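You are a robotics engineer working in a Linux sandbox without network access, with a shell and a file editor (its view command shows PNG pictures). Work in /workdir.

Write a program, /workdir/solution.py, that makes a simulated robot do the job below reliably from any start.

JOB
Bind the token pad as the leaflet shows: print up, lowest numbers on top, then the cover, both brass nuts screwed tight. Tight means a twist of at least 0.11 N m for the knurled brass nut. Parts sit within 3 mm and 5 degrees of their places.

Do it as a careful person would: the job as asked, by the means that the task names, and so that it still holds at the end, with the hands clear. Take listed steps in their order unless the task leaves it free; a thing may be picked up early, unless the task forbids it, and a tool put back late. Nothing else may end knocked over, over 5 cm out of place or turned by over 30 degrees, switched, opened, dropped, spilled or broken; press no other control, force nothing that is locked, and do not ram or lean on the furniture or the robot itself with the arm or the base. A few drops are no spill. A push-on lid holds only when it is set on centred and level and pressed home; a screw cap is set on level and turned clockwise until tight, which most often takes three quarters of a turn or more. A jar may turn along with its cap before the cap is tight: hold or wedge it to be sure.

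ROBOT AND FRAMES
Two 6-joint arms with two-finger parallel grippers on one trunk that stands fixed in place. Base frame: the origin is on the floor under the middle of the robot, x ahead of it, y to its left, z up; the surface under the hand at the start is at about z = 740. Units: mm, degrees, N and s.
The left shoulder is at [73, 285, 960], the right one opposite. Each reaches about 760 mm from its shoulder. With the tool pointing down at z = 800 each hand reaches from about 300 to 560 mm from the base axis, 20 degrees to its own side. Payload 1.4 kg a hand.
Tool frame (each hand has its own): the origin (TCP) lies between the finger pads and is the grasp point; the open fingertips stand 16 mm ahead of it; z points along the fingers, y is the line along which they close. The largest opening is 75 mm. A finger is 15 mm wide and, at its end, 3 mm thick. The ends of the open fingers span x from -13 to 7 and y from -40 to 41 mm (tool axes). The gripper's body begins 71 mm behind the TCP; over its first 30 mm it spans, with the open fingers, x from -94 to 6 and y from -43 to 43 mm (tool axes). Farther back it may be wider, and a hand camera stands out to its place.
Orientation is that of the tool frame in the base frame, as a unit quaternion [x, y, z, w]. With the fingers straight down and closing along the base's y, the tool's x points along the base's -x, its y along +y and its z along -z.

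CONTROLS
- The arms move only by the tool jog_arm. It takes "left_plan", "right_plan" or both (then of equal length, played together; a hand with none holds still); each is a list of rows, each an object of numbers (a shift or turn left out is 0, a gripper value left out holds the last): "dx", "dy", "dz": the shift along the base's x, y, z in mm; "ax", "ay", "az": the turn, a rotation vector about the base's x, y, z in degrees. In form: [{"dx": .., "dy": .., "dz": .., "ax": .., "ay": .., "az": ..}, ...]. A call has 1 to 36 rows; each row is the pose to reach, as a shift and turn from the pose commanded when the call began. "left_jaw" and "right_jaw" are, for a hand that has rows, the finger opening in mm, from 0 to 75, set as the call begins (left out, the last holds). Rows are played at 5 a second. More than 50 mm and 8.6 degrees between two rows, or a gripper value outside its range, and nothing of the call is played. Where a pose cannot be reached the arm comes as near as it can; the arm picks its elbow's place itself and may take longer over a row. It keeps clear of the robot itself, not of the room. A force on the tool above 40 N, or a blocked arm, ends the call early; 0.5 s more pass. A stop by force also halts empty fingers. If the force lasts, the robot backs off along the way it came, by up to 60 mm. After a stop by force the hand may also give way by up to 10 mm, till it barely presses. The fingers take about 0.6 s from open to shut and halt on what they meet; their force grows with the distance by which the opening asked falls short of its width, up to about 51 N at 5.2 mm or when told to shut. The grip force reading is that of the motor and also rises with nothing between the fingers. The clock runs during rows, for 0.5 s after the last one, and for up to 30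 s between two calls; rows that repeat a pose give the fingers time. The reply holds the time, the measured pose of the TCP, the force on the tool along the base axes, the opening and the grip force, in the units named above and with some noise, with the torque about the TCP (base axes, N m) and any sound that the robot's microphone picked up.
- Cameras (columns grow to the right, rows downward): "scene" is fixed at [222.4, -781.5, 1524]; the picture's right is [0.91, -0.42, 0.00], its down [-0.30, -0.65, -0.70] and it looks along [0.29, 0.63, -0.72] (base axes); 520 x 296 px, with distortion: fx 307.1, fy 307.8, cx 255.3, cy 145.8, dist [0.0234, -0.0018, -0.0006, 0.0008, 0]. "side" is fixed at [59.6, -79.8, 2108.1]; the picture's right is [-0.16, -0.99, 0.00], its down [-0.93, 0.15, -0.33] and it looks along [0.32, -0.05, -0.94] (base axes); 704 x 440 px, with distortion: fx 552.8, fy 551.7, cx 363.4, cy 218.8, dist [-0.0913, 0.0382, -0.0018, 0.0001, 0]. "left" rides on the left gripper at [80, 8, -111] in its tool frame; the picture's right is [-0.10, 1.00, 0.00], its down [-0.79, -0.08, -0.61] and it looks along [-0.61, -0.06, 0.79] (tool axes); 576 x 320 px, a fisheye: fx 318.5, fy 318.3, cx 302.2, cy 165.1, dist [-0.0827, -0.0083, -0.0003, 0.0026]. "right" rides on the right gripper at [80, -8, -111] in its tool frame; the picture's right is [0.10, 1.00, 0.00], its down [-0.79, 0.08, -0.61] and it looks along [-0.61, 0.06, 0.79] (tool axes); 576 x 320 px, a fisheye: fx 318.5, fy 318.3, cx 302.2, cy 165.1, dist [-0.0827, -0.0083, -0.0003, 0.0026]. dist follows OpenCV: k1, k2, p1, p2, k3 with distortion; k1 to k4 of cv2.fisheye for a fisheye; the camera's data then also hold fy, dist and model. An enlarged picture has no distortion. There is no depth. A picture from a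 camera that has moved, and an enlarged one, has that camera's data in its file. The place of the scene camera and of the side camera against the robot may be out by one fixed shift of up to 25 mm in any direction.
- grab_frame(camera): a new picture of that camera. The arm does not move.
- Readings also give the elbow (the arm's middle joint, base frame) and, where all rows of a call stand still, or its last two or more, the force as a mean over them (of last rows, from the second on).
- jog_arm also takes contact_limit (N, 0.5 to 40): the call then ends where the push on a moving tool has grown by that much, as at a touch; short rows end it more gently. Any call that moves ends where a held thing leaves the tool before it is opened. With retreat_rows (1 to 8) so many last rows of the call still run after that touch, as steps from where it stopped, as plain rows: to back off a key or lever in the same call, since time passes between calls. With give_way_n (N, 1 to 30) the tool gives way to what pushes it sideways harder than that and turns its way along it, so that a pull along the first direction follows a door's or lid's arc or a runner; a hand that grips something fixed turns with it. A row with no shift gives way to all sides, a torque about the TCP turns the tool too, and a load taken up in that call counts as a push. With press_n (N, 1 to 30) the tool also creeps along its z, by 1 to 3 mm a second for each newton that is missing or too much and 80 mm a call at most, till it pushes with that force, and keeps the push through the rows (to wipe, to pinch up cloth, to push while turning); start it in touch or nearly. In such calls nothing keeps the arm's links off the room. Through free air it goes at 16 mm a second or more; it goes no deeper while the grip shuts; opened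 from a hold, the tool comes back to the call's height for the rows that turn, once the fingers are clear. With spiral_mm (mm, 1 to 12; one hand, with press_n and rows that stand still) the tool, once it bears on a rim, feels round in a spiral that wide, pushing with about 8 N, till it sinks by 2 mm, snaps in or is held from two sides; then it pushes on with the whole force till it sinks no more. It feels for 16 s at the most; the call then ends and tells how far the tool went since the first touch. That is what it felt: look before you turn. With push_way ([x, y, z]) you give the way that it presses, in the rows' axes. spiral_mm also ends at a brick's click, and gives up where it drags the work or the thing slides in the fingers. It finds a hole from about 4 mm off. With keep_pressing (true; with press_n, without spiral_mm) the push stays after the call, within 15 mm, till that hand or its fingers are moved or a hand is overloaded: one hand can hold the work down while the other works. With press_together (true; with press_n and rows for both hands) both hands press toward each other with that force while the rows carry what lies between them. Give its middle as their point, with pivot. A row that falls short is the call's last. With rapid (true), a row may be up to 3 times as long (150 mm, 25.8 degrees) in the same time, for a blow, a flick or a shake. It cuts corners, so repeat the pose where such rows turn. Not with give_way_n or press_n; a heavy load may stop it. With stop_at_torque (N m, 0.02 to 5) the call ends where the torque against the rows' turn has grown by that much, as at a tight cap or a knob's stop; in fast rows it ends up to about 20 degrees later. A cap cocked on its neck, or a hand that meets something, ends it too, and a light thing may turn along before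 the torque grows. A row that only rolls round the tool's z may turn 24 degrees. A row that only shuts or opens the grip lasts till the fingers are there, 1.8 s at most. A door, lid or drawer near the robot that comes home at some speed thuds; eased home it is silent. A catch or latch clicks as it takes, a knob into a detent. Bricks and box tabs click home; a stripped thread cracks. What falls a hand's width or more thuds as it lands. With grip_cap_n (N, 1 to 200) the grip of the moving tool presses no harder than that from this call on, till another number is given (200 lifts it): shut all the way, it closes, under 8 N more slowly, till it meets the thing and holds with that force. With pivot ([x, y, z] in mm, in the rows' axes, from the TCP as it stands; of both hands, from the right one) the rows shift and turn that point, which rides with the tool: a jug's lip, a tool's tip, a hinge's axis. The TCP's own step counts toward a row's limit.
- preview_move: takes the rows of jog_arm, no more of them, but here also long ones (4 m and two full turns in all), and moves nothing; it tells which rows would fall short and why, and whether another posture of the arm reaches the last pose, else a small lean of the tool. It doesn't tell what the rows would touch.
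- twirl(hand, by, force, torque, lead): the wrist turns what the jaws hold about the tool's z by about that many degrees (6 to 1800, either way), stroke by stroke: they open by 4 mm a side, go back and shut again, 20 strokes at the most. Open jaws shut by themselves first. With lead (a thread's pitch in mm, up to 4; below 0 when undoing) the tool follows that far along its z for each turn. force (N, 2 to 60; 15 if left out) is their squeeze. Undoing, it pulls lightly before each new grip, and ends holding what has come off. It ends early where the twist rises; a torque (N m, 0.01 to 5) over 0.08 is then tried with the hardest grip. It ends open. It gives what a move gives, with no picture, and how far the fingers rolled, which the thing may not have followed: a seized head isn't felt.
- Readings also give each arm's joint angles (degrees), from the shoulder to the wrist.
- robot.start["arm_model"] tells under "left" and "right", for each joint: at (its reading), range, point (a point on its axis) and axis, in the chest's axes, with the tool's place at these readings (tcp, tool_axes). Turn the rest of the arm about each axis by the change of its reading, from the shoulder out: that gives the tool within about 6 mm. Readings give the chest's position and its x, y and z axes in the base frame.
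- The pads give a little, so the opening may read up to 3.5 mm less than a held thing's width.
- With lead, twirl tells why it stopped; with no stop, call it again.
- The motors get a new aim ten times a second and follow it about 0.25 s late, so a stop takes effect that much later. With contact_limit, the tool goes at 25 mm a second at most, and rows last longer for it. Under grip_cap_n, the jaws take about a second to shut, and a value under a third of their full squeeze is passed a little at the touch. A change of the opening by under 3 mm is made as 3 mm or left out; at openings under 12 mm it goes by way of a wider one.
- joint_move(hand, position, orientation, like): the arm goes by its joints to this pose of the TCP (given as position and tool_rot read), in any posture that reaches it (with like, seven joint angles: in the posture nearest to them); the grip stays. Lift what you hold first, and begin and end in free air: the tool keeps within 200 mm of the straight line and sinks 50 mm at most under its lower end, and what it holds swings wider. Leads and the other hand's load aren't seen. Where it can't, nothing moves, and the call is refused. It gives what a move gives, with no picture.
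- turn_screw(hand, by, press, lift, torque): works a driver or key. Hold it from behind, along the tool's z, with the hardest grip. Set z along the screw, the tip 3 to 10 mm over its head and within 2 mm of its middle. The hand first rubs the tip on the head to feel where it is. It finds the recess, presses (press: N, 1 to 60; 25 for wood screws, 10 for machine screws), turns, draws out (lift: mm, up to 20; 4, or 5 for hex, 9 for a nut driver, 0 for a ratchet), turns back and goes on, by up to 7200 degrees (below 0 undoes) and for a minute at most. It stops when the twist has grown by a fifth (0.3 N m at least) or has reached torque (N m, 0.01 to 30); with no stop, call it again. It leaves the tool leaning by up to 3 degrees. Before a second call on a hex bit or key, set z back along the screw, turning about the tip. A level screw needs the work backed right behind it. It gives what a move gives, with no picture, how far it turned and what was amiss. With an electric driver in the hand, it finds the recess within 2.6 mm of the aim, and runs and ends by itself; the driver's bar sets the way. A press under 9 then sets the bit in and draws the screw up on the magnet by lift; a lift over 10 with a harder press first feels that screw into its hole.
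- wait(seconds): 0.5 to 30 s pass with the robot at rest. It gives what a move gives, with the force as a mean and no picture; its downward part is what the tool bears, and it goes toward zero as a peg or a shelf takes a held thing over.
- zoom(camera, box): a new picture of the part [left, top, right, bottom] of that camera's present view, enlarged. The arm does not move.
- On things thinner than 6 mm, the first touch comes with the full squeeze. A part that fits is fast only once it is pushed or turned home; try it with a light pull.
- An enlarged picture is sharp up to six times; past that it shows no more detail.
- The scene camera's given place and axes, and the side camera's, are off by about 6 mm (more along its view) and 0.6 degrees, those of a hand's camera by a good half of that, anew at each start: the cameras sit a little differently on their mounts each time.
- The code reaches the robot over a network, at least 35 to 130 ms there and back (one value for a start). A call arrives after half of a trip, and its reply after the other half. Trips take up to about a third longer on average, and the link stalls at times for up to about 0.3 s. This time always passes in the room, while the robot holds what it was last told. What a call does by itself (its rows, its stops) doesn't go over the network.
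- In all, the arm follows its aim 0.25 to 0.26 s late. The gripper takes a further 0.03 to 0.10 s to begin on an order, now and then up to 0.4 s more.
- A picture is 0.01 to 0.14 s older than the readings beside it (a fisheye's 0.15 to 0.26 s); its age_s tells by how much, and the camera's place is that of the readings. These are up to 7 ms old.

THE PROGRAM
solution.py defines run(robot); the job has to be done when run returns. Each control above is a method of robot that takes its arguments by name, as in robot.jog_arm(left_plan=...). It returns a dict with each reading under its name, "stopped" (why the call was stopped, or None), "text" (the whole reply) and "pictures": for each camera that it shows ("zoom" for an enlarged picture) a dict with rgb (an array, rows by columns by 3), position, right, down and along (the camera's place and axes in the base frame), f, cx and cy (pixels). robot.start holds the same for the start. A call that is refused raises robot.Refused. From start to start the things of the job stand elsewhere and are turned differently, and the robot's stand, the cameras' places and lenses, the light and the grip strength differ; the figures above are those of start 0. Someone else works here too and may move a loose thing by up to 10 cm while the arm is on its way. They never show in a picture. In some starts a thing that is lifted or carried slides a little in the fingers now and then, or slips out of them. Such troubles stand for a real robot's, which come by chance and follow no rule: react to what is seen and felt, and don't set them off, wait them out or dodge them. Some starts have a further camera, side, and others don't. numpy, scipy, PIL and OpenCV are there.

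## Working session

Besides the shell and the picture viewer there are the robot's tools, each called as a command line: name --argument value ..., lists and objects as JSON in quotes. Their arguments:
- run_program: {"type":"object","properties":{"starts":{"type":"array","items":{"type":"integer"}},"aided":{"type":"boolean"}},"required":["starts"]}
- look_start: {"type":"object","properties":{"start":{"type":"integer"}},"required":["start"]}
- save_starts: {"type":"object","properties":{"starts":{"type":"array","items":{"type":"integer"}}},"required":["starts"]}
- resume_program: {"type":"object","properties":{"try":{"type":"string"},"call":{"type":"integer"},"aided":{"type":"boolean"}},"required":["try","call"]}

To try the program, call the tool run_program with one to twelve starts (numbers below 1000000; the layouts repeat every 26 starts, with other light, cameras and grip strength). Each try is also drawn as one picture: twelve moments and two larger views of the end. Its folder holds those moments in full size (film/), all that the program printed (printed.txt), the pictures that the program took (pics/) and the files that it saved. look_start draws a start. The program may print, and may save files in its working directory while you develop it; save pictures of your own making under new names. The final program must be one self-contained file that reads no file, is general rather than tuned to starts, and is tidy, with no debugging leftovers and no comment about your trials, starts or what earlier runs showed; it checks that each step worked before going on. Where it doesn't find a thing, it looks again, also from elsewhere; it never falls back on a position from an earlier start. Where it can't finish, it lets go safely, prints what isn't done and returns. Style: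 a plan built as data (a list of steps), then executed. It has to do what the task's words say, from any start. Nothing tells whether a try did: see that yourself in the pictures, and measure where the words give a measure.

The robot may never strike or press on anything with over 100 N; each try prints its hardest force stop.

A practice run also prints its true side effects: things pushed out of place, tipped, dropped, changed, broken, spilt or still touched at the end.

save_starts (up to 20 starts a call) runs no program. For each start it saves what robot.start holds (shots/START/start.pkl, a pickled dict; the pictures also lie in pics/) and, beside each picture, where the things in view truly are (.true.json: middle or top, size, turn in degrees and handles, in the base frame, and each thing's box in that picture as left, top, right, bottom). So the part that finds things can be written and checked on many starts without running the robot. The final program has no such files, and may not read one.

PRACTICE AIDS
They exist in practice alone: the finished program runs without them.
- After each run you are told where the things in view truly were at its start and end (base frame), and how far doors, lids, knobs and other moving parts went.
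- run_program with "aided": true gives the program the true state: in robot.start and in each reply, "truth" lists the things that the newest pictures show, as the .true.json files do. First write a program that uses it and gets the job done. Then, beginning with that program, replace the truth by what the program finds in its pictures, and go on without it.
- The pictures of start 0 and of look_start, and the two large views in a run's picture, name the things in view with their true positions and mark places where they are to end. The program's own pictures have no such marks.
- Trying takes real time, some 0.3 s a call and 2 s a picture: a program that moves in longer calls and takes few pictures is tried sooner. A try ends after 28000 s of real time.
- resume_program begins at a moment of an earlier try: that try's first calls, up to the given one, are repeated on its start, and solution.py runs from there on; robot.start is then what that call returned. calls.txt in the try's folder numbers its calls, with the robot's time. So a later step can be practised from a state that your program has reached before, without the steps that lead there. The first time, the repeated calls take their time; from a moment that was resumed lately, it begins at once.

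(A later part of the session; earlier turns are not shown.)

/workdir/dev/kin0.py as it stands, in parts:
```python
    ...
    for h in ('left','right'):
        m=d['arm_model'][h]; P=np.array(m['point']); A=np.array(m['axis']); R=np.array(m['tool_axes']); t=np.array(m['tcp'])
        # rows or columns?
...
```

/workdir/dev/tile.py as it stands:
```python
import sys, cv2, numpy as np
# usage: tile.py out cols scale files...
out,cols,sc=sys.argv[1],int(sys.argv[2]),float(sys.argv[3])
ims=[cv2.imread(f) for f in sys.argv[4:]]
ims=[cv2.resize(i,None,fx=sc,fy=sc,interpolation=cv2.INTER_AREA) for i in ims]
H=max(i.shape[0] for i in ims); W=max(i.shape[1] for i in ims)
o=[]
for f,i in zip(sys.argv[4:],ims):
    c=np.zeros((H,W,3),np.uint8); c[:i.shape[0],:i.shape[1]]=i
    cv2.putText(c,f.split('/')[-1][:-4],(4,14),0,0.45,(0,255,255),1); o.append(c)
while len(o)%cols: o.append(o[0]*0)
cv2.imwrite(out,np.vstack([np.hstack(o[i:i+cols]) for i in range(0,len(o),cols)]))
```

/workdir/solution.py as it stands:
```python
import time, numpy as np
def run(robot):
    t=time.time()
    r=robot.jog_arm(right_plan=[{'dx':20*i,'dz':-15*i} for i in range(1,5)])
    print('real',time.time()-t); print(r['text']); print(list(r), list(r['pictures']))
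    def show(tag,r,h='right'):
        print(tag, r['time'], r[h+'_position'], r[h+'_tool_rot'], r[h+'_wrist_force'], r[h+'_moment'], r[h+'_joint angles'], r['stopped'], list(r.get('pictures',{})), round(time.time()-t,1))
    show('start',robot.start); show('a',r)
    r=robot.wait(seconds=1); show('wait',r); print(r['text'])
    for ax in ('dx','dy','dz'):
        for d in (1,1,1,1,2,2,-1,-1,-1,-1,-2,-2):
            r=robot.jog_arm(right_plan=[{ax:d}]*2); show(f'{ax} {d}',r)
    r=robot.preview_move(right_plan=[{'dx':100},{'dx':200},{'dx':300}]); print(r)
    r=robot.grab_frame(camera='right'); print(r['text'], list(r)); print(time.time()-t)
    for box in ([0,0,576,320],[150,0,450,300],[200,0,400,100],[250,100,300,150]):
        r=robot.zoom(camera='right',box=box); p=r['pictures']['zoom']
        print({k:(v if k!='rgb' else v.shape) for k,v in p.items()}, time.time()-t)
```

View /workdir/dev/t.png

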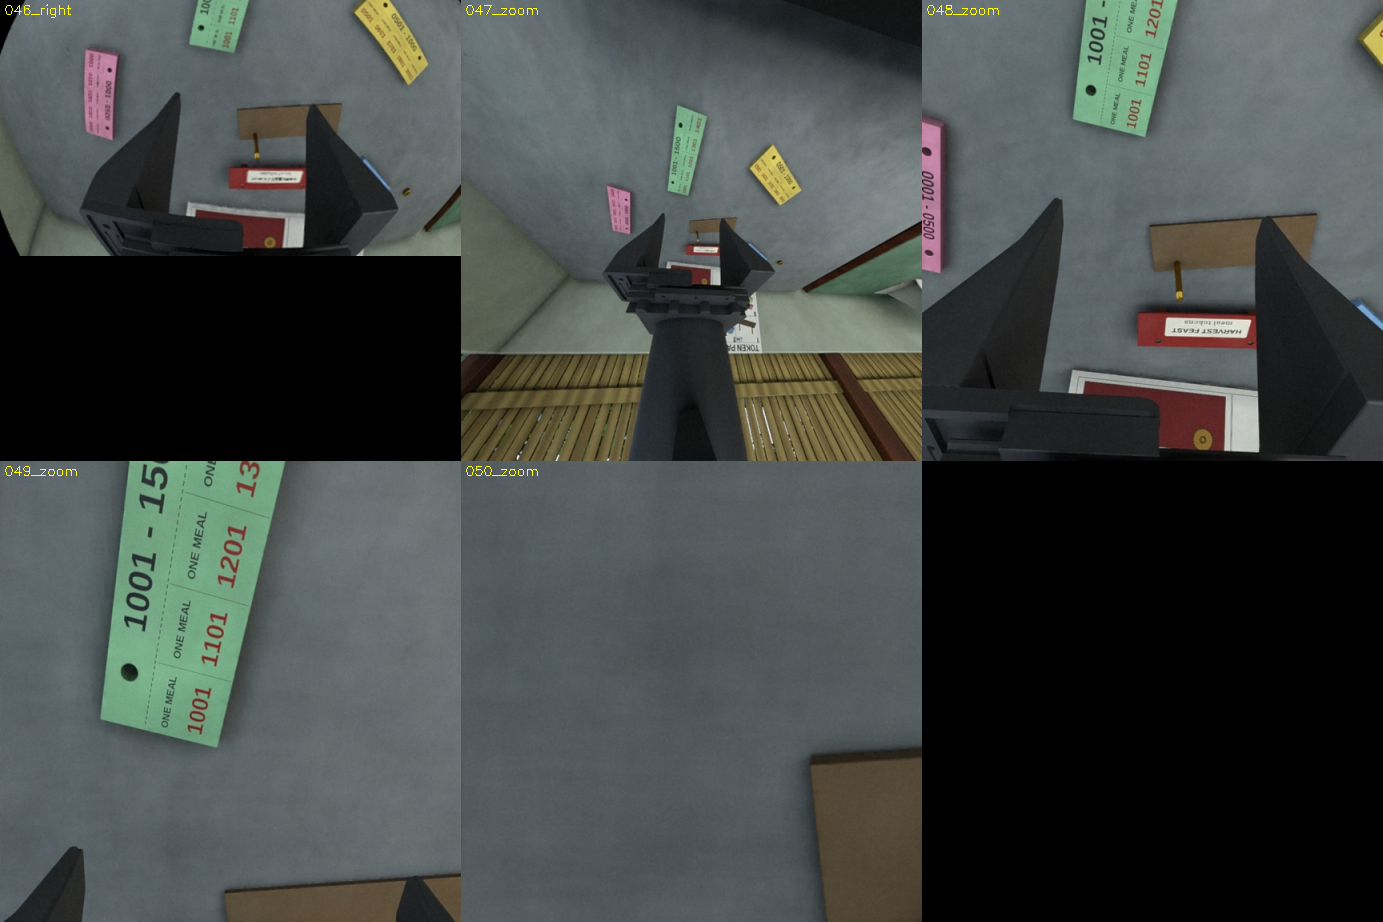

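```bash
cd /workdir; mkdir -p src; cat > src/a_geom.py <<'E'
import numpy as np
import cv2
from scipy.spatial.transform import Rotation

UP = np.array([0.0, 0.0, 1.0])
HANDS = ("left", "right")


# ---------------------------------------------------------------- geometry

def turn(axis, degrees):
    """Rotation matrix about an axis."""
    axis = np.asarray(axis, float)
    return Rotation.from_rotvec(axis / np.linalg.norm(axis) * np.radians(degrees)).as_matrix()


def rotvec(rot):
    return np.degrees(Rotation.from_matrix(rot).as_rotvec())


def from_rotvec(degrees):
    return Rotation.from_rotvec(np.radians(degrees)).as_matrix()


def pose(position=(0, 0, 0), rot=None):
    out = np.eye(4)
    out[:3, 3] = position
    if rot is not None:
        out[:3, :3] = rot
    return out


def flat_pose(x, y, z, yaw):
    return pose((x, y, z), turn(UP, yaw))


def inverse(frame):
    return pose(-frame[:3, :3].T @ frame[:3, 3], frame[:3, :3].T)


def apply(frame, points):
    return np.asarray(points, float) @ frame[:3, :3].T + frame[:3, 3]


def shifted(frame, shift):
    return pose(frame[:3, 3] + shift, frame[:3, :3])


def yaw_of(frame):
    return np.degrees(np.arctan2(frame[1, 0], frame[0, 0]))


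def tilt_of(frame):
    return np.degrees(np.arccos(np.clip(frame[2, 2], -1, 1)))


def wrap(degrees):
    return (degrees + 180) % 360 - 180


def unit(vector):
    return vector / (np.linalg.norm(vector, axis=-1, keepdims=True) + 1e-12)


def heading(degrees):
    return np.array([np.cos(np.radians(degrees)), np.sin(np.radians(degrees)), 0.0])


def aligning(source, target):
    """The smallest rotation that takes one unit vector to another."""
    axis = np.cross(source, target)
    return from_rotvec(unit(axis) * np.degrees(np.arctan2(np.linalg.norm(axis), source @ target)))


# -------------------------------------------------------------- kinematics

class Kinematics:
    """Closed-form model of one arm. A posture is (azimuth, upper arm's pitch, forearm's pitch,
    wrist's pitch, side swing, roll) in degrees, with the pitches counted from straight up."""

    def __init__(self, model, chest):
        points, axes = np.array(model["point"]) + chest, np.array(model["axis"])
        wrist = points[5] + axes[5] * ((points[6] - points[5]) @ axes[5])
        self.base = np.array([*points[0, :2], points[1, 2]])
        self.shoulder = np.linalg.norm(points[1] - self.base)
        self.upper = np.linalg.norm(points[3] - points[1])
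        self.fore = np.linalg.norm(points[4] - points[3])
        self.link = np.linalg.norm(wrist - points[4])
        self.wrist = np.array(model["tool_axes"]) @ (wrist - chest - model["tcp"])

    def joints(self, posture):
        """Shoulder, elbow, forearm's end and wrist."""
        out = heading(posture[0])
        points = [self.base + self.shoulder * out]
        for length, pitch in zip((self.upper, self.fore, self.link), np.radians(posture[1:4])):
            points.append(points[-1] + length * (np.sin(pitch) * out + np.cos(pitch) * UP))
        return np.array(points)

    def forward(self, posture):
        rot = Rotation.from_euler("ZYXZ"[:3], [posture[0], posture[3], posture[4]], degrees=True).as_matrix()
        rot = rot @ turn(UP, posture[5])
        return pose(self.joints(posture)[-1] - rot @ self.wrist, rot)

    def solve(self, frames):
        """Postures for a stack of tool poses, and how many degrees each keeps from its limits."""
        rot = frames[..., :3, :3]
        wrist = frames[..., :3, 3] + rot @ self.wrist - self.base
        azimuth = np.arctan2(wrist[..., 1], wrist[..., 0])
        c, s = np.cos(azimuth)[..., None], np.sin(azimuth)[..., None]
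        outward, sideways = c * rot[..., 0, :] + s * rot[..., 1, :], c * rot[..., 1, :] - s * rot[..., 0, :]
        pitch = np.arctan2(outward[..., 2], rot[..., 2, 2]) % (2 * np.pi)
        swing = -np.arcsin(np.clip(sideways[..., 2], -1, 1))
        roll = np.arctan2(sideways[..., 0], sideways[..., 1])
        r = np.hypot(wrist[..., 0], wrist[..., 1]) - self.shoulder - self.link * np.sin(pitch)
        h = wrist[..., 2] - self.link * np.cos(pitch)
        cosine = (r * r + h * h - self.upper ** 2 - self.fore ** 2) / (2 * self.upper * self.fore)
        bend = np.arccos(np.clip(cosine, -1, 1))
        upper = np.arctan2(r, h) - np.arctan2(self.fore * np.sin(bend), self.upper + self.fore * np.cos(bend))
        posture = np.degrees(np.stack([azimuth, upper, upper + bend, pitch, swing, roll], -1))
        bend = np.degrees(bend) - 200 * np.maximum(cosine - 1, 0)
        margin = np.min([(bend - 12) / 2, 135 - bend, 100 - abs(posture[..., 0]), posture[..., 1] + 35,
                         88 - abs(posture[..., 3] - posture[..., 2] - 13.75), 70 - abs(posture[..., 4]),
                         118 - abs(posture[..., 5])], axis=0)
        return posture, margin
E
cat > dev/t_kin.py <<'E'
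import sys; sys.path.insert(0,'src')
from a_geom import *
import pickle
for s in range(4):
    d=pickle.load(open(f'shots/{s}/start.pkl','rb'))
    for h in HANDS:
        k=Kinematics(d['arm_model'][h],np.array(d['chest position']))
        T=pose(d[h+'_position'],Rotation.from_quat(d[h+'_tool_rot']).as_matrix())
        q,m=k.solve(T); print(h,q.round(1),m.round(1),d[h+'_joint angles'], abs(k.forward(q)-T).max().round(4), (q[2]-q[1]+13.75).round(1), (q[3]-q[2]-13.75).round(1))
for i in range(3):
    q=np.array([20,30,100,170,0,0])+np.random.uniform(-25,25,6)
    print(q.round(1),k.solve(k.forward(q))[0].round(1))
E
python3 dev/t_kin.py
cat > dev/harness.py <<'E'


# ======== development harness ========
import pickle as _pickle, time as _time, traceback as _tb
class _Log:
    def __init__(s, robot):
        s._r = robot; s.start = robot.start; s.Refused = robot.Refused; s.log = [('start', {}, s._strip(robot.start))]; s.n = 0
    def _strip(s, r):
        o = {k: v for k, v in r.items() if k != 'pictures'}
        o['pictures'] = {c: {k: v for k, v in p.items() if k != 'rgb'} for c, p in r.get('pictures', {}).items()}
        return o
    def __getattr__(s, name):
        f = getattr(s._r, name)
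        def g(**kw):
            s.n += 1
            try:
                r = f(**kw)
            except s.Refused as e:
                s.log.append((name, kw, {'refused': str(e)})); print('REFUSED', s.n, name, e); raise
            s.log.append((name, kw, s._strip(r)))
            for c, p in r.get('pictures', {}).items():
                p['call'] = s.n
                cv2.imwrite(f'p{s.n:04d}.png', p['rgb'][:, :, ::-1])
            return r
        return g
_run = run
def run(robot):
    L = _Log(robot); globals()['LOG'] = L
    t = _time.time()
    try:
        _run(L)
    except Exception:
        print(_tb.format_exc())
    finally:
        _pickle.dump(L.log, open('log.pkl', 'wb'))
        print('real', round(_time.time() - t), 'calls', L.n)
E
cat > src/x_motion.py <<'E'

class Arm:
    def __init__(s, robot, hand):
        s.robot, s.hand = robot, hand
        m = robot.start.get('arm_model') or ARM_MODEL
        s.kin = Kinematics(m[hand], np.array([0,0,960.]))
        s.take(robot.start)
    def take(s, r):
        s.r = r
        s.T = pose(r[s.hand+'_position'], Rotation.from_quat(r[s.hand+'_tool_rot']).as_matrix())
        return r
    def rows(s, frames):
        out=[]
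        for F in frames:
            d=F[:3,3]-s.T[:3,3]; a=rotvec(F[:3,:3]@s.T[:3,:3].T)
            out.append(dict(zip(('dx','dy','dz','ax','ay','az'),[round(float(v),3) for v in (*d,*a)])))
        return out
    def play(s, frames, jaw=None, **kw):
        if jaw is not None: kw[s.hand+'_jaw']=float(jaw)
        return s.take(s.robot.jog_arm(**{s.hand+'_plan': s.rows(frames)}, **kw))
    def line(s, T, step=20, hold=1, **kw):
        d=T[:3,3]-s.T[:3,3]; a=rotvec(T[:3,:3]@s.T[:3,:3].T)
        n=int(max(1,np.ceil(np.linalg.norm(d)/step),np.ceil(np.linalg.norm(a)/6)))
        return s.play([pose(s.T[:3,3]+d*i/n, from_rotvec(a*i/n)@s.T[:3,:3]) for i in range(1,n+1)]+[T]*hold, **kw)
    def go(s, T, fix=1, **kw):
        q0=s.kin.solve(s.T)[0]; q1,m=s.kin.solve(T)
        if m<0: print('margin',m,q1)
        for n in range(1,200):
            F=[s.kin.forward(q0+(q1-q0)*i/n) for i in range(n+1)]
            for i,f in enumerate(F): f[2,3]=max(f[2,3], s.T[2,3]+(T[2,3]-s.T[2,3])*i/n)
            if all(np.linalg.norm(a[:3,3]-b[:3,3])<35 and np.linalg.norm(rotvec(a[:3,:3]@b[:3,:3].T))<7 for a,b in zip(F,F[1:])): break
        F=F[1:]+[T]
        for i in range(0,len(F),36): s.play(F[i:i+36], **kw)
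        for i in range(fix): s.play([T,T])
    def say(s, tag=''):
        r=s.r; h=s.hand
        print(tag, 'n',LOG.n,'t',r['time'], r[h+'_position'], 'q',r[h+'_joint angles'], 'F',r[h+'_wrist_force'], 'M',r[h+'_moment'], 'w',r[h+'_width'], r[h+'_grip_force'], r['stopped'])

def down(x,y,z,yaw,pitch=0):
    """tool x along heading yaw; pitch>0 leans the fingers away from the camera's side"""
    X=heading(yaw); Z=-UP; R=np.column_stack([X,np.cross(Z,X),Z])
    return pose((x,y,z), R@turn([0,1,0],-pitch))
def true(robot,name,k=0):
    t=[t for t in TRUTH if name in t['name']][k]
    return np.array(t['centre']), t['yaw']
E
python3 - <<'E'
import pickle
d=pickle.load(open('/workdir/shots/0/start.pkl','rb'))
open('/workdir/src/x_motion.py','a').write('ARM_MODEL='+repr(d['arm_model'])+'\n')
E
cat > dev/e1.py <<'E'

def run(robot):
    global TRUTH
    TRUTH=robot.start['truth']
    L,R=Arm(robot,'left'),Arm(robot,'right')
    def z(h,box=[150,0,450,300]):
        robot.zoom(camera=h,box=box)
    L.go(down(270,400,920,200))
    # green wad, from above
    c,y=true(robot,'green')
    for h in (120,70,30):
        R.go(down(c[0],c[1],745+h,y)); R.say('green'); z('right',[150,0,450,300])
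    R.go(down(c[0],c[1],880,y))
    c,y=true(robot,'board')
    for p in (down(430,-185,840,193), down(470,-180,830,193), down(c[0],c[1],830,103), down(c[0],c[1],830,283)):
        R.go(p); R.say('board'); z('right')
    R.go(down(470,-190,830,193,25)); R.say('board'); z('right'); 
    R.go(down(530,-200,830,193,35)); R.say('cover'); z('right'); 
    R.go(down(570,-190,800,193,35)); R.say('cover'); z('right'); 
    R.go(down(530,-200,850,193,35))
    R.go(down(620,-470,800,165,40)); R.say('nut'); z('right'); z('right',[240,60,360,180])
    R.go(down(400,-300,900,180,0))
    R.go(down(380,-20,860,180,0)); R.say('gripper')
    L.go(down(400,110,900,90,35)); L.say('obs'); z('left',[100,0,500,320])
    for yaw in (135,270,225):
        R.go(down(380,-20,860,yaw,0)); R.say('gripper'); z('left',[100,0,500,320])
    R.play([R.T]*4,jaw=0); z('left',[100,0,500,320]); z('right')
    for j in (22,54):
        R.play([R.T]*4,jaw=j); R.say('jaw'); z('right')
E
cat src/a_geom.py src/x_motion.py dev/e1.py dev/harness.py > solution.py
```

```text
left [-47.6  23.9  91.5 179.9  -0.3 -47.3] 13.4 [47.6, 23.9, 0.0, 81.4, 74.6, 90.3, 47.3] 0.0 81.4 74.6
right [  6.6   0.8  90.7 180.1  -0.2   6.7] 12.4 [6.6, 0.8, 0.0, 103.7, 75.5, 89.8, 6.7] 0.0 103.6 75.6
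left [-2.740e+01  1.030e+01  7.960e+01  1.799e+02 -1.000e-01 -2.720e+01] 1.5 [27.5, 10.3, 0.0, 83.1, 86.5, 90.1, 27.3] 0.0 83.0 86.5
right [ 30.4  14.7  94.6 179.9   0.2  30.6] 16.5 [30.5, 14.7, 0.0, 93.6, 71.5, 90.2, 30.6] 0.0 93.6 71.5
left [  9.5   7.5  96.7 180.2  -0.8   9.4] 18.2 [-9.5, 7.5, 0.0, 103.0, 69.8, 90.9, -9.4] 0.0 103.0 69.8
right [-23.2   9.3  80.7 179.9  -0.3 -23.1] 2.5 [-23.2, 9.3, 0.0, 85.1, 85.5, 89.7, -23.1] 0.0 85.1 85.5
left [-33.2  19.5  93.1 179.8   0.3 -33.1] 15.0 [33.2, 19.4, 0.0, 87.4, 72.9, 89.8, 33.0] 0.0 87.4 73.0
right [ 15.3  12.6  95.3 180.3  -0.3  15.4] 16.8 [15.4, 12.7, 0.0, 96.3, 71.2, 89.8, 15.5] 0.0 96.4 71.2
[  8.9  33.   98.3 155.1  -0.3  10.4] [  8.9  33.   98.3 155.1  -0.3  10.4]
[ 44.9  24.9 117.9 192.   -2.8   7.3] [ 44.9  24.9 117.9 192.   -2.8   7.3]
[  3.7   9.2 105.3 150.7 -15.3  -0.9] [  3.7   9.2 105.3 150.7 -15.3  -0.9]
```

run_program --starts '[0]' --aided true

```text
start 0: the program ran to its end; ended at 63 s after 52 calls; force stops 0; side effects: none; picture: runs/005_start0/film.png
truly, at the start (base frame, mm): back board middle [492.0, -178.0, 767.0], turned -77.0 degrees; blue token wad middle [608.0, 23.0, 745.0], turned -124.0 degrees; green token wad middle [321.0, -291.0, 745.0], turned 174.0 degrees; yellow token wad middle [329.0, -61.0, 745.0], turned 60.0 degrees; pink token wad middle [480.0, -463.0, 745.0], turned -11.0 degrees; red pad cover middle [601.0, -179.0, 755.0], turned -84.0 degrees; knurled brass nut middle [648.0, 178.0, 745.0], turned -53.0 degrees; knurled brass nut middle [663.0, -483.0, 745.0], turned 33.0 degrees; cover rest middle [601.0, -179.0, 747.0], turned -84.0 degrees
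truly, at the end (base frame, mm): back board middle [492.0, -178.0, 767.0], turned -77.0 degrees; blue token wad middle [608.0, 23.0, 745.0], turned -124.0 degrees; green token wad middle [321.0, -291.0, 745.0], turned 174.0 degrees; yellow token wad middle [329.0, -61.0, 745.0], turned 60.0 degrees; pink token wad middle [480.0, -463.0, 745.0], turned -11.0 degrees; red pad cover middle [601.0, -179.0, 755.0], turned -84.0 degrees; knurled brass nut middle [648.0, 178.0, 745.0], turned -53.0 degrees; knurled brass nut middle [663.0, -483.0, 745.0], turned 33.0 degrees; cover rest middle [601.0, -179.0, 747.0], turned -84.0 degrees
6.7 [430.0, -185.4, 839.6] q [16.8, 40.6, 0.0, 81.8, 57.6, 90.0, 3.8] F [-0.4, -0.4, -0.6] M [-0.02, 0.01, -0.05] w 75.0 0.0 None
board n 18 t 18.9 [471.0, -179.8, 830.6] q [16.0, 51.3, 0.0, 64.9, 63.9, 90.0, 2.9] F [-1.0, 0.2, 0.4] M [0.02, -0.01, -0.06] w 75.0 0.0 None
board n 21 t 23.3 [491.6, -178.8, 828.9] q [10.0, 45.5, 0.0, 75.7, 58.9, 89.9, 87.0] F [2.5, 0.6, -0.2] M [0.01, -0.01, 0.01] w 75.0 0.1 None
board n 24 t 30.3 [490.5, -178.5, 827.1] q [21.3, 46.9, 0.0, 73.8, 60.0, 90.0, -81.7] F [2.0, -0.1, -0.3] M [0.01, 0.04, 0.0] w 75.0 0.0 None
board n 27 t 34.9 [470.0, -190.2, 831.0] q [15.2, 28.0, 0.0, 105.7, 21.2, 91.2, 2.1] F [6.2, 0.9, -1.4] M [-0.01, -0.03, 0.06] w 75.0 0.1 None
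cover n 30 t 37.1 [530.5, -199.2, 829.5] q [11.9, 32.8, 0.0, 102.1, 9.9, 89.3, -1.0] F [-3.0, 0.3, 0.5] M [0.02, -0.01, -0.05] w 75.0 0.1 None
cover n 33 t 39.2 [572.3, -190.0, 801.0] q [12.0, 44.1, 0.0, 89.9, 10.9, 89.6, -0.8] F [0.2, 0.3, 1.2] M [0.04, 0.0, 0.04] w 75.0 0.1 None
nut n 38 t 44.9 [621.0, -472.3, 800.7] q [-17.3, 54.3, 0.0, 73.2, 12.3, 88.6, -1.9] F [5.4, -1.9, -0.3] M [0.01, 0.07, 0.0] w 75.0 0.0 None
gripper n 44 t 52.1 [380.5, -20.1, 860.0] q [37.6, 46.4, 0.0, 66.8, 66.9, 90.2, 37.6] F [-3.0, -0.7, -0.2] M [0.03, 0.0, 0.06] w 75.0 0.1 None
obs n 46 t 57.2 [400.9, 109.2, 900.6] q [21.1, 19.2, 0.0, 101.9, 44.8, 57.7, -64.9] F [-1.0, 0.8, 0.2] M [0.05, -0.02, -0.01] w 75.0 0.0 None
gripper n 49 t 60.4 [380.7, -20.7, 860.6] q [35.2, 39.0, 0.0, 79.5, 61.4, 89.9, 80.3] F [3.4, 2.3, 0.3] M [-0.04, 0.04, -0.03] w 75.0 0.0 None
REFUSED 52 jog_arm row 1 steps farther than a row can; nothing moved
Traceback (most recent call last):
  File "solution.py", line 230, in run
    _run(L)
    ~~~~^^^
  File "solution.py", line 196, in run
    R.go(down(380,-20,860,yaw,0)); R.say('gripper'); z('left',[100,0,500,320])
    ~~~~^^^^^^^^^^^^^^^^^^^^^^^^^
  File "solution.py", line 158, in go
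    for i in range(fix): s.play([T,T])
                         ~~~~~~^^^^^^^
  File "solution.py", line 144, in play
    return s.take(s.robot.jog_arm(**{s.hand+'_plan': s.rows(frames)}, **kw))
                  ~~~~~~~~~~~~~~~^^^^^^^^^^^^^^^^^^^^^^^^^^^^^^^^^^^^^^^^^^
  File "solution.py", line 216, in g
    r = f(**kw)
Refused: row 1 steps farther than a row can; nothing moved

real 40 calls 52
```

```bash
cd /workdir; ls runs/005_start0; python3 dev/tile.py dev/t.png 4 0.75 runs/005_start0/p0*.png; python3 -c "
import pickle
L=pickle.load(open('runs/005_start0/log.pkl','rb'))
for n,k,r in L[-3:]: print(n, r.get('text'))
"
```

```text
calls.txt
film
film.png
log.pkl
p0005.png
p0008.png
p0011.png
p0016.png
p0019.png
p0022.png
p0025.png
p0028.png
p0031.png
p0034.png
p0039.png
p0040.png
p0047.png
p0050.png
pics
printed.txt
solution.py
zoom 0.98 times; it has an f, cx and cy of its own
jog_arm time: 63.3
left_position: [400.9, 109.2, 900.6]
left_tool_rot: [0.675, 0.674, -0.212, 0.212]
left_wrist_force: [-1.0, 0.2, 0.2]
left_moment: [0.01, 0.0, -0.02]
left_width: 75.0
left_grip_force: 0.1
left_joint angles: [21.1, 19.2, 0.0, 101.9, 44.8, 57.7, -64.9]
left_elbow: [160.0, 262.0, 1209.0]
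right_position: [359.1, -29.7, 863.5]
right_tool_rot: [-0.222, 0.975, 0.002, 0.003]
right_wrist_force: [-1.7, -1.9, -1.1]
right_moment: [0.02, -0.04, -0.01]
right_width: 75.0
right_grip_force: 0.1
right_joint angles: [40.5, 42.0, 0.0, 73.7, 63.8, 89.9, 14.8]
right_elbow: [210.0, -171.9, 1156.0]
right hand out of reach, approached as far as the arm can: row 11 (row 11: the arm would meet the other arm; short by 1.0 mm and 3.0 degrees)
right joints allow a turn about the tool's z of: [100.0, 0.0]
chest position: [0.0, 0.0, 959.8]
chest axes: [[1.0, 0.0, 0.0], [0.0, 1.0, 0.0], [0.0, 0.0, 1.0]]
jog_arm None
```

View /workdir/dev/t.png

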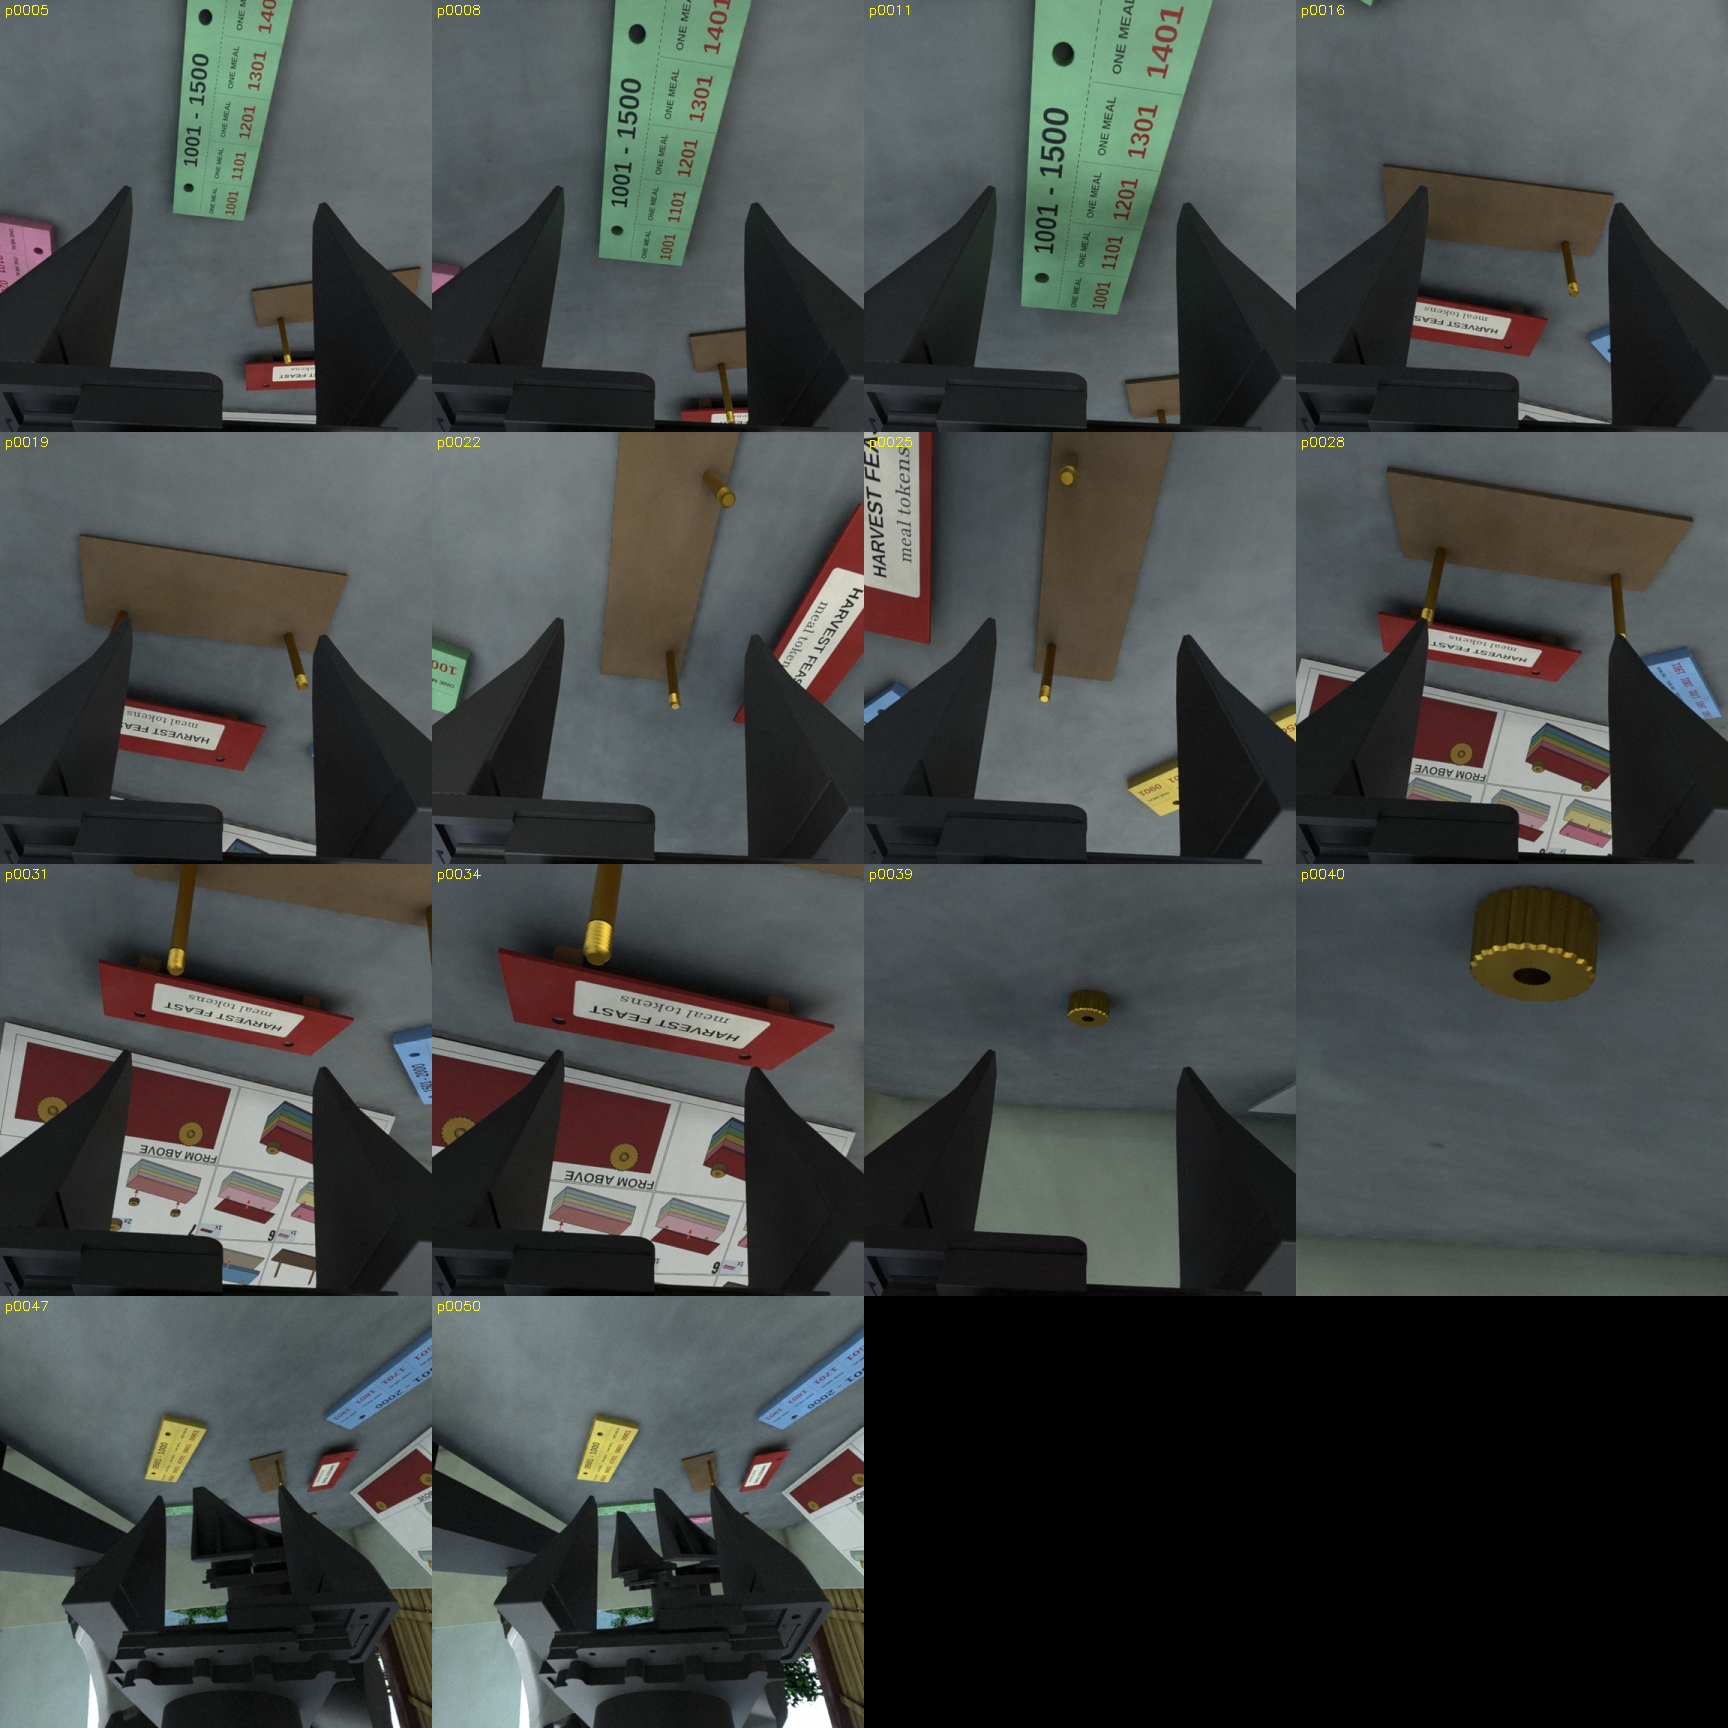

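```bash
cd /workdir; df -h . | tail -1; du -sh runs shots; cat > src/b_cam.py <<'E'


# ----------------------------------------------------------------- cameras

class View:
    """One picture with its camera."""

    def __init__(self, picture):
        self.rgb = np.asarray(picture["rgb"], np.float32)[..., :3]
        axes = np.column_stack([picture["right"], picture["down"], picture["along"]])
        self.pose = pose(picture["position"], Rotation.from_matrix(axes).as_matrix())
        self.focal = np.array([picture["f"], picture.get("fy", picture["f"])], float)
        self.centre = np.array([picture["cx"], picture["cy"]], float)
        self.model, self.dist = picture.get("model"), picture.get("dist")

    def project(self, points):
        """Pixels of base-frame points; far outside the picture for those that it can't show."""
        local = (np.asarray(points, float) - self.pose[:3, 3]) @ self.pose[:3, :3]
        flat = local[..., :2] / np.maximum(local[..., 2:], 1e-3)
        r2 = (flat ** 2).sum(-1, keepdims=True)
        if self.model == "fisheye":
            angle = np.arctan(np.sqrt(r2))
            bent = angle * (1 + sum(k * angle ** (2 * i + 2) for i, k in enumerate(self.dist)))
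            flat = np.where(r2 < 4, flat * bent / np.sqrt(r2 + 1e-12), 99)
        elif self.model == "radial":
            k1, k2, p1, p2, k3 = self.dist
            x, y = flat[..., :1], flat[..., 1:]
            bent = flat * (1 + k1 * r2 + k2 * r2 ** 2 + k3 * r2 ** 3) + np.concatenate(
                [2 * p1 * x * y + p2 * (r2 + 2 * x * x), p1 * (r2 + 2 * y * y) + 2 * p2 * x * y], -1)
            flat = np.where(r2 < 2, bent, 99)
        return np.clip(flat * self.focal + self.centre, -2e4, 2e4)

    def shows(self, pixels, border=0):
        height, width = self.rgb.shape[:2]
        return ((pixels >= border) & (pixels <= [width - 1 - border, height - 1 - border])).all(-1)


def sample(image, pixels):
    """Bilinear values of an image at a 2-D array of pixels."""
    return cv2.remap(image, pixels.astype(np.float32), None, cv2.INTER_LINEAR, borderMode=cv2.BORDER_REPLICATE)
E
cat > dev/common.py <<'E'
import pickle, json, glob, os, sys
def lib(*names):
    g={}
    for n in names: exec(compile(open(f'/workdir/src/{n}.py').read(),f'src/{n}.py','exec'),g)
    return g
def shot(s):
    d=pickle.load(open(f'/workdir/shots/{s}/start.pkl','rb'))
    T={}
    for f in glob.glob(f'/workdir/shots/{s}/pics/*.true.json'):
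        for t in json.load(open(f))['things']: T[(t['name'],tuple(t['centre']))]=t
    return d,list(T.values())
def load(run):
    import cv2
    d=glob.glob(f'/workdir/runs/{run}*')[0]
    L=pickle.load(open(d+'/log.pkl','rb'))
    files=sorted([f for f in glob.glob(d+'/pics/*.png') if not os.path.basename(f).startswith('000_')], key=lambda f:int(os.path.basename(f).split('_')[0]))
    ps=[p for n,k,r in L[1:] for c,p in r.get('pictures',{}).items()]
    if len(ps)!=len(files): print('picture count differs',len(ps),len(files))
    for p,f in zip(ps[::-1],files[::-1]): p['file']=f
    for c,p in L[0][2]['pictures'].items(): p['file']=d+f'/pics/000_{c}.png'
    return L
def pic(L,n,cam=None):
    import cv2
    ps=L[n][2]['pictures']; p=dict(ps[cam] if cam else list(ps.values())[0])
    p['rgb']=cv2.imread(p['file'])[:,:,::-1].copy()
    return p
E
sed -i "/cv2.imwrite(f'p{s.n/d" dev/harness.py
cat > dev/col.py <<'E'
from common import *
globals().update(lib('a_geom','b_cam'))
import collections
S=collections.defaultdict(list)
for s in range(28):
    d,T=shot(s)
    for cam in ('side','scene','left','right'):
        v=View(d['pictures'][cam])
        g=np.stack(np.meshgrid(np.arange(250,700,5),np.arange(-500,400,5),[740]),-1)[:,:,0]
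        px=v.project(g); c=sample(v.rgb,px)[v.shows(px)]
        b=c.mean(1); c=c[b>np.percentile(b,40)]
        ch=np.median(c/c.mean(1,keepdims=True),0); lum=np.median(c.mean(1))
        S['table'].append([*ch,lum])
        n=v.rgb/ch/lum
        hsv=cv2.cvtColor(n.astype(np.float32),cv2.COLOR_RGB2HSV)
        for t in json.load(open(f'/workdir/shots/{s}/pics/000_{cam}.true.json'))['things']:
            if 'box' not in t or 'rest' in t['name']: continue
            l,tp,r,bt=t['box']; p=hsv[max(tp,0):bt+1,max(l,0):r+1].reshape(-1,3)
            p=p[(p[:,1]>0.2)&(p[:,2]>0.3)]
            if len(p)<(15 if 'nut' in t['name'] else 300): continue
            h=p[:,0].copy(); 
            if 'red' in t['name'] or 'pink' in t['name']: h[h<60]+=360
            S[t['name']].append([np.median(h),*np.median(p[:,1:],0)])
np.set_printoptions(suppress=True,precision=2,linewidth=150)
for k,v in S.items(): print(k,len(v)); print(np.percentile(v,[0,3,50,97,100],axis=0).T)
L=load('005')
for n,(a,k,r) in enumerate(L):
    if a=='zoom':
        p=pic(L,n)['rgb'].astype(float); c=np.median(p[5:60,5:100].reshape(-1,3),0); print(n,c/c.mean(),c.mean(), p[540:570,150:250].mean((0,1)), p.mean())
E
cd dev; python3 col.py
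```

```text
/dev/vda        252G  1.5G   80G   2% /
34M	runs
99M	shots
table 112
[[  0.92   0.95   1.01   1.07   1.13]
 [  0.99   1.     1.02   1.04   1.05]
 [  0.88   0.9    0.97   1.03   1.04]
 [ 89.46  97.7  118.81 157.67 178.52]]
back board 112
[[ 28.72  29.25  30.33  32.04 114.09]
 [  0.23   0.38   0.41   0.43   0.44]
 [  0.8    0.83   0.92   0.99   1.06]]
blue token wad 102
[[210.23 211.71 213.03 214.55 215.18]
 [  0.3    0.33   0.36   0.38   0.38]
 [  1.38   1.43   1.57   1.75   1.84]]
green token wad 102
[[117.67 120.8  126.   131.82 133.47]
 [  0.22   0.23   0.24   0.25   0.26]
 [  1.06   1.19   1.41   1.65   1.69]]
yellow token wad 108
[[44.45 44.71 46.79 54.9  66.29]
 [ 0.35  0.46  0.54  0.58  0.58]
 [ 1.4   1.55  1.75  1.97  2.  ]]
pink token wad 101
[[330.29 333.06 336.85 340.08 341.82]
 [  0.28   0.3    0.35   0.37   0.37]
 [  1.11   1.35   1.57   1.79   1.9 ]]
red pad cover 104
[[361.71 361.91 363.01 364.34 365.06]
 [  0.49   0.5    0.61   0.66   0.68]
 [  0.98   0.99   1.09   1.19   1.28]]
knurled brass nut 194
[[36.44 37.35 40.87 49.61 54.47]
 [ 0.24  0.4   0.58  0.71  0.73]
 [ 0.43  0.56  0.97  1.57  1.71]]
5 [0.93 1.02 1.05] 102.0 [25.01 26.97 27.99] 83.25398361143262
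8 [0.93 1.02 1.05] 96.0 [24.38 26.28 27.23] 79.44576662165638
11 [0.92 1.02 1.06] 102.0 [28.52 30.99 32.01] 84.86143160847479
16 [0.93 1.02 1.04] 96.66666666666667 [25.43 28.15 29.35] 76.87681648662551
19 [0.94 1.02 1.04] 97.0 [27.67 30.27 31.88] 77.3170884371785
22 [0.95 1.02 1.03] 127.0 [35.81 37.54 37.65] 83.25389117959105
25 [1.01 1.02 0.97] 166.0 [27.93 31.09 34.19] 78.84299045138889
28 [0.92 1.02 1.05] 91.0 [19.14 21.72 21.27] 73.35879127282665
31 [0.92 1.02 1.06] 82.66666666666667 [19.78 22.61 21.07] 77.8589670942644
34 [0.92 1.02 1.06] 80.33333333333333 [19.59 21.4  19.88] 72.8871738763503
39 [0.93 1.02 1.05] 85.33333333333333 [20.86 19.09 20.08] 66.15057548868313
40 [0.91 1.03 1.07] 75.0 [85.56 94.54 85.93] 76.55847620081019
47 [0.93 1.03 1.05] 116.66666666666667 [53.49 58.91 59.76] 77.15230456693673
50 [0.93 1.03 1.04] 129.33333333333334 [70.23 77.11 77.93] 88.29793796617798
```

```bash
cd /workdir; cat > dev/meas.py <<'E'
from common import *
globals().update(lib('a_geom','b_cam'))
# rectify the side camera's zoom and the hand's zooms on the top faces to measure holes
L=load('005')
from scipy.optimize import least_squares
im=cv2.imread('/workdir/runs/003_start0/pics/010_zoom.png')
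def quad(mask):
    c=max(cv2.findContours(mask.astype(np.uint8),cv2.RETR_EXTERNAL,cv2.CHAIN_APPROX_NONE)[0],key=cv2.contourArea)
    q=cv2.approxPolyDP(c,12,True)[:,0].astype(float); c=c[:,0].astype(float); lines=[]
    print(q)
    for a,b in zip(q,np.roll(q,-1,0)):
        d=unit(b-a); t=(c-a)@d; n=(c-a)@[-d[1],d[0]]
        p=c[(t>8)&(t<np.linalg.norm(b-a)-8)&(abs(n)<6)]
        m=p.mean(0); nn=np.linalg.svd(p-m)[2][1]; 
        if nn@(m-c.mean(0))<0: nn=-nn
        lines.append((nn,nn@m+0.5))
    return np.array([np.linalg.solve([lines[i-1][0],lines[i][0]],[lines[i-1][1],lines[i][1]]) for i in range(len(q))])
hsv=cv2.cvtColor(im,cv2.COLOR_BGR2HSV)
q=quad((hsv[...,1]>100)&(hsv[...,2]>125)); print(q)
S=8
dst=np.array([[-75,27],[-75,-27],[75,-27],[75,27]])*[S,-S]+[80*S,32*S]
H=cv2.getPerspectiveTransform(q.astype(np.float32),dst.astype(np.float32))
w=cv2.warpPerspective(im,H,(160*S,64*S),flags=cv2.INTER_CUBIC); 
g=w[...,1]
n,lab,st,ce=cv2.connectedComponentsWithStats((g<110).astype(np.uint8))
for i in range(n):
    if 1500<st[i,4]<5000: print(((ce[i]-[80*S,32*S])/[S,-S]).round(2), st[i,2:4]/S, np.sqrt(st[i,4]/np.pi)*2/S)
a=cv2.resize(pic(L,22)['rgb'][30:130,340:440,::-1],None,fx=4,fy=4,interpolation=cv2.INTER_CUBIC)
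b=cv2.resize(pic(L,34)['rgb'][50:150,170:270,::-1],None,fx=4,fy=4,interpolation=cv2.INTER_CUBIC)
c=cv2.resize(pic(L,40)['rgb'][10:210,215:415,::-1],None,fx=2,fy=2,interpolation=cv2.INTER_CUBIC)
o=np.zeros((912,1280,3),np.uint8); o[:512]=w; o[512:,:1200]=np.clip(np.hstack([a,b,c])*1.5,0,255)
cv2.imwrite('t.png',o)
E
cd dev; python3 meas.py
```

```text
[[ 91. 163.]
 [ 68. 318.]
 [491. 471.]
 [551. 348.]]
[[ 90.53970523 160.66419142]
 [ 64.53641442 317.0645814 ]
 [490.59839258 473.41113468]
 [553.73621174 348.6499226 ]]
[-31.75  17.21] [6.25  9.375] 6.543139895472192
[-17.05  17.24] [6.25 9.5 ] 6.697895160722359
[16.76 17.23] [6.375 9.375] 6.576500268776894
[-24.4   17.15] [6.5   9.375] 6.547699045877056
[-9.63 16.74] [6.25 9.25] 5.772613464442737
[ 9.43 16.69] [6.125 9.   ] 5.565566529946446
[24.1  17.23] [6.25 9.25] 6.574987560241926
[31.46 17.23] [6.25 9.25] 6.506551687525748
[-52.09  17.03] [7.25  7.375] 7.334464586120832
[52.1  17.02] [7.375 7.375] 7.365591709187377
```

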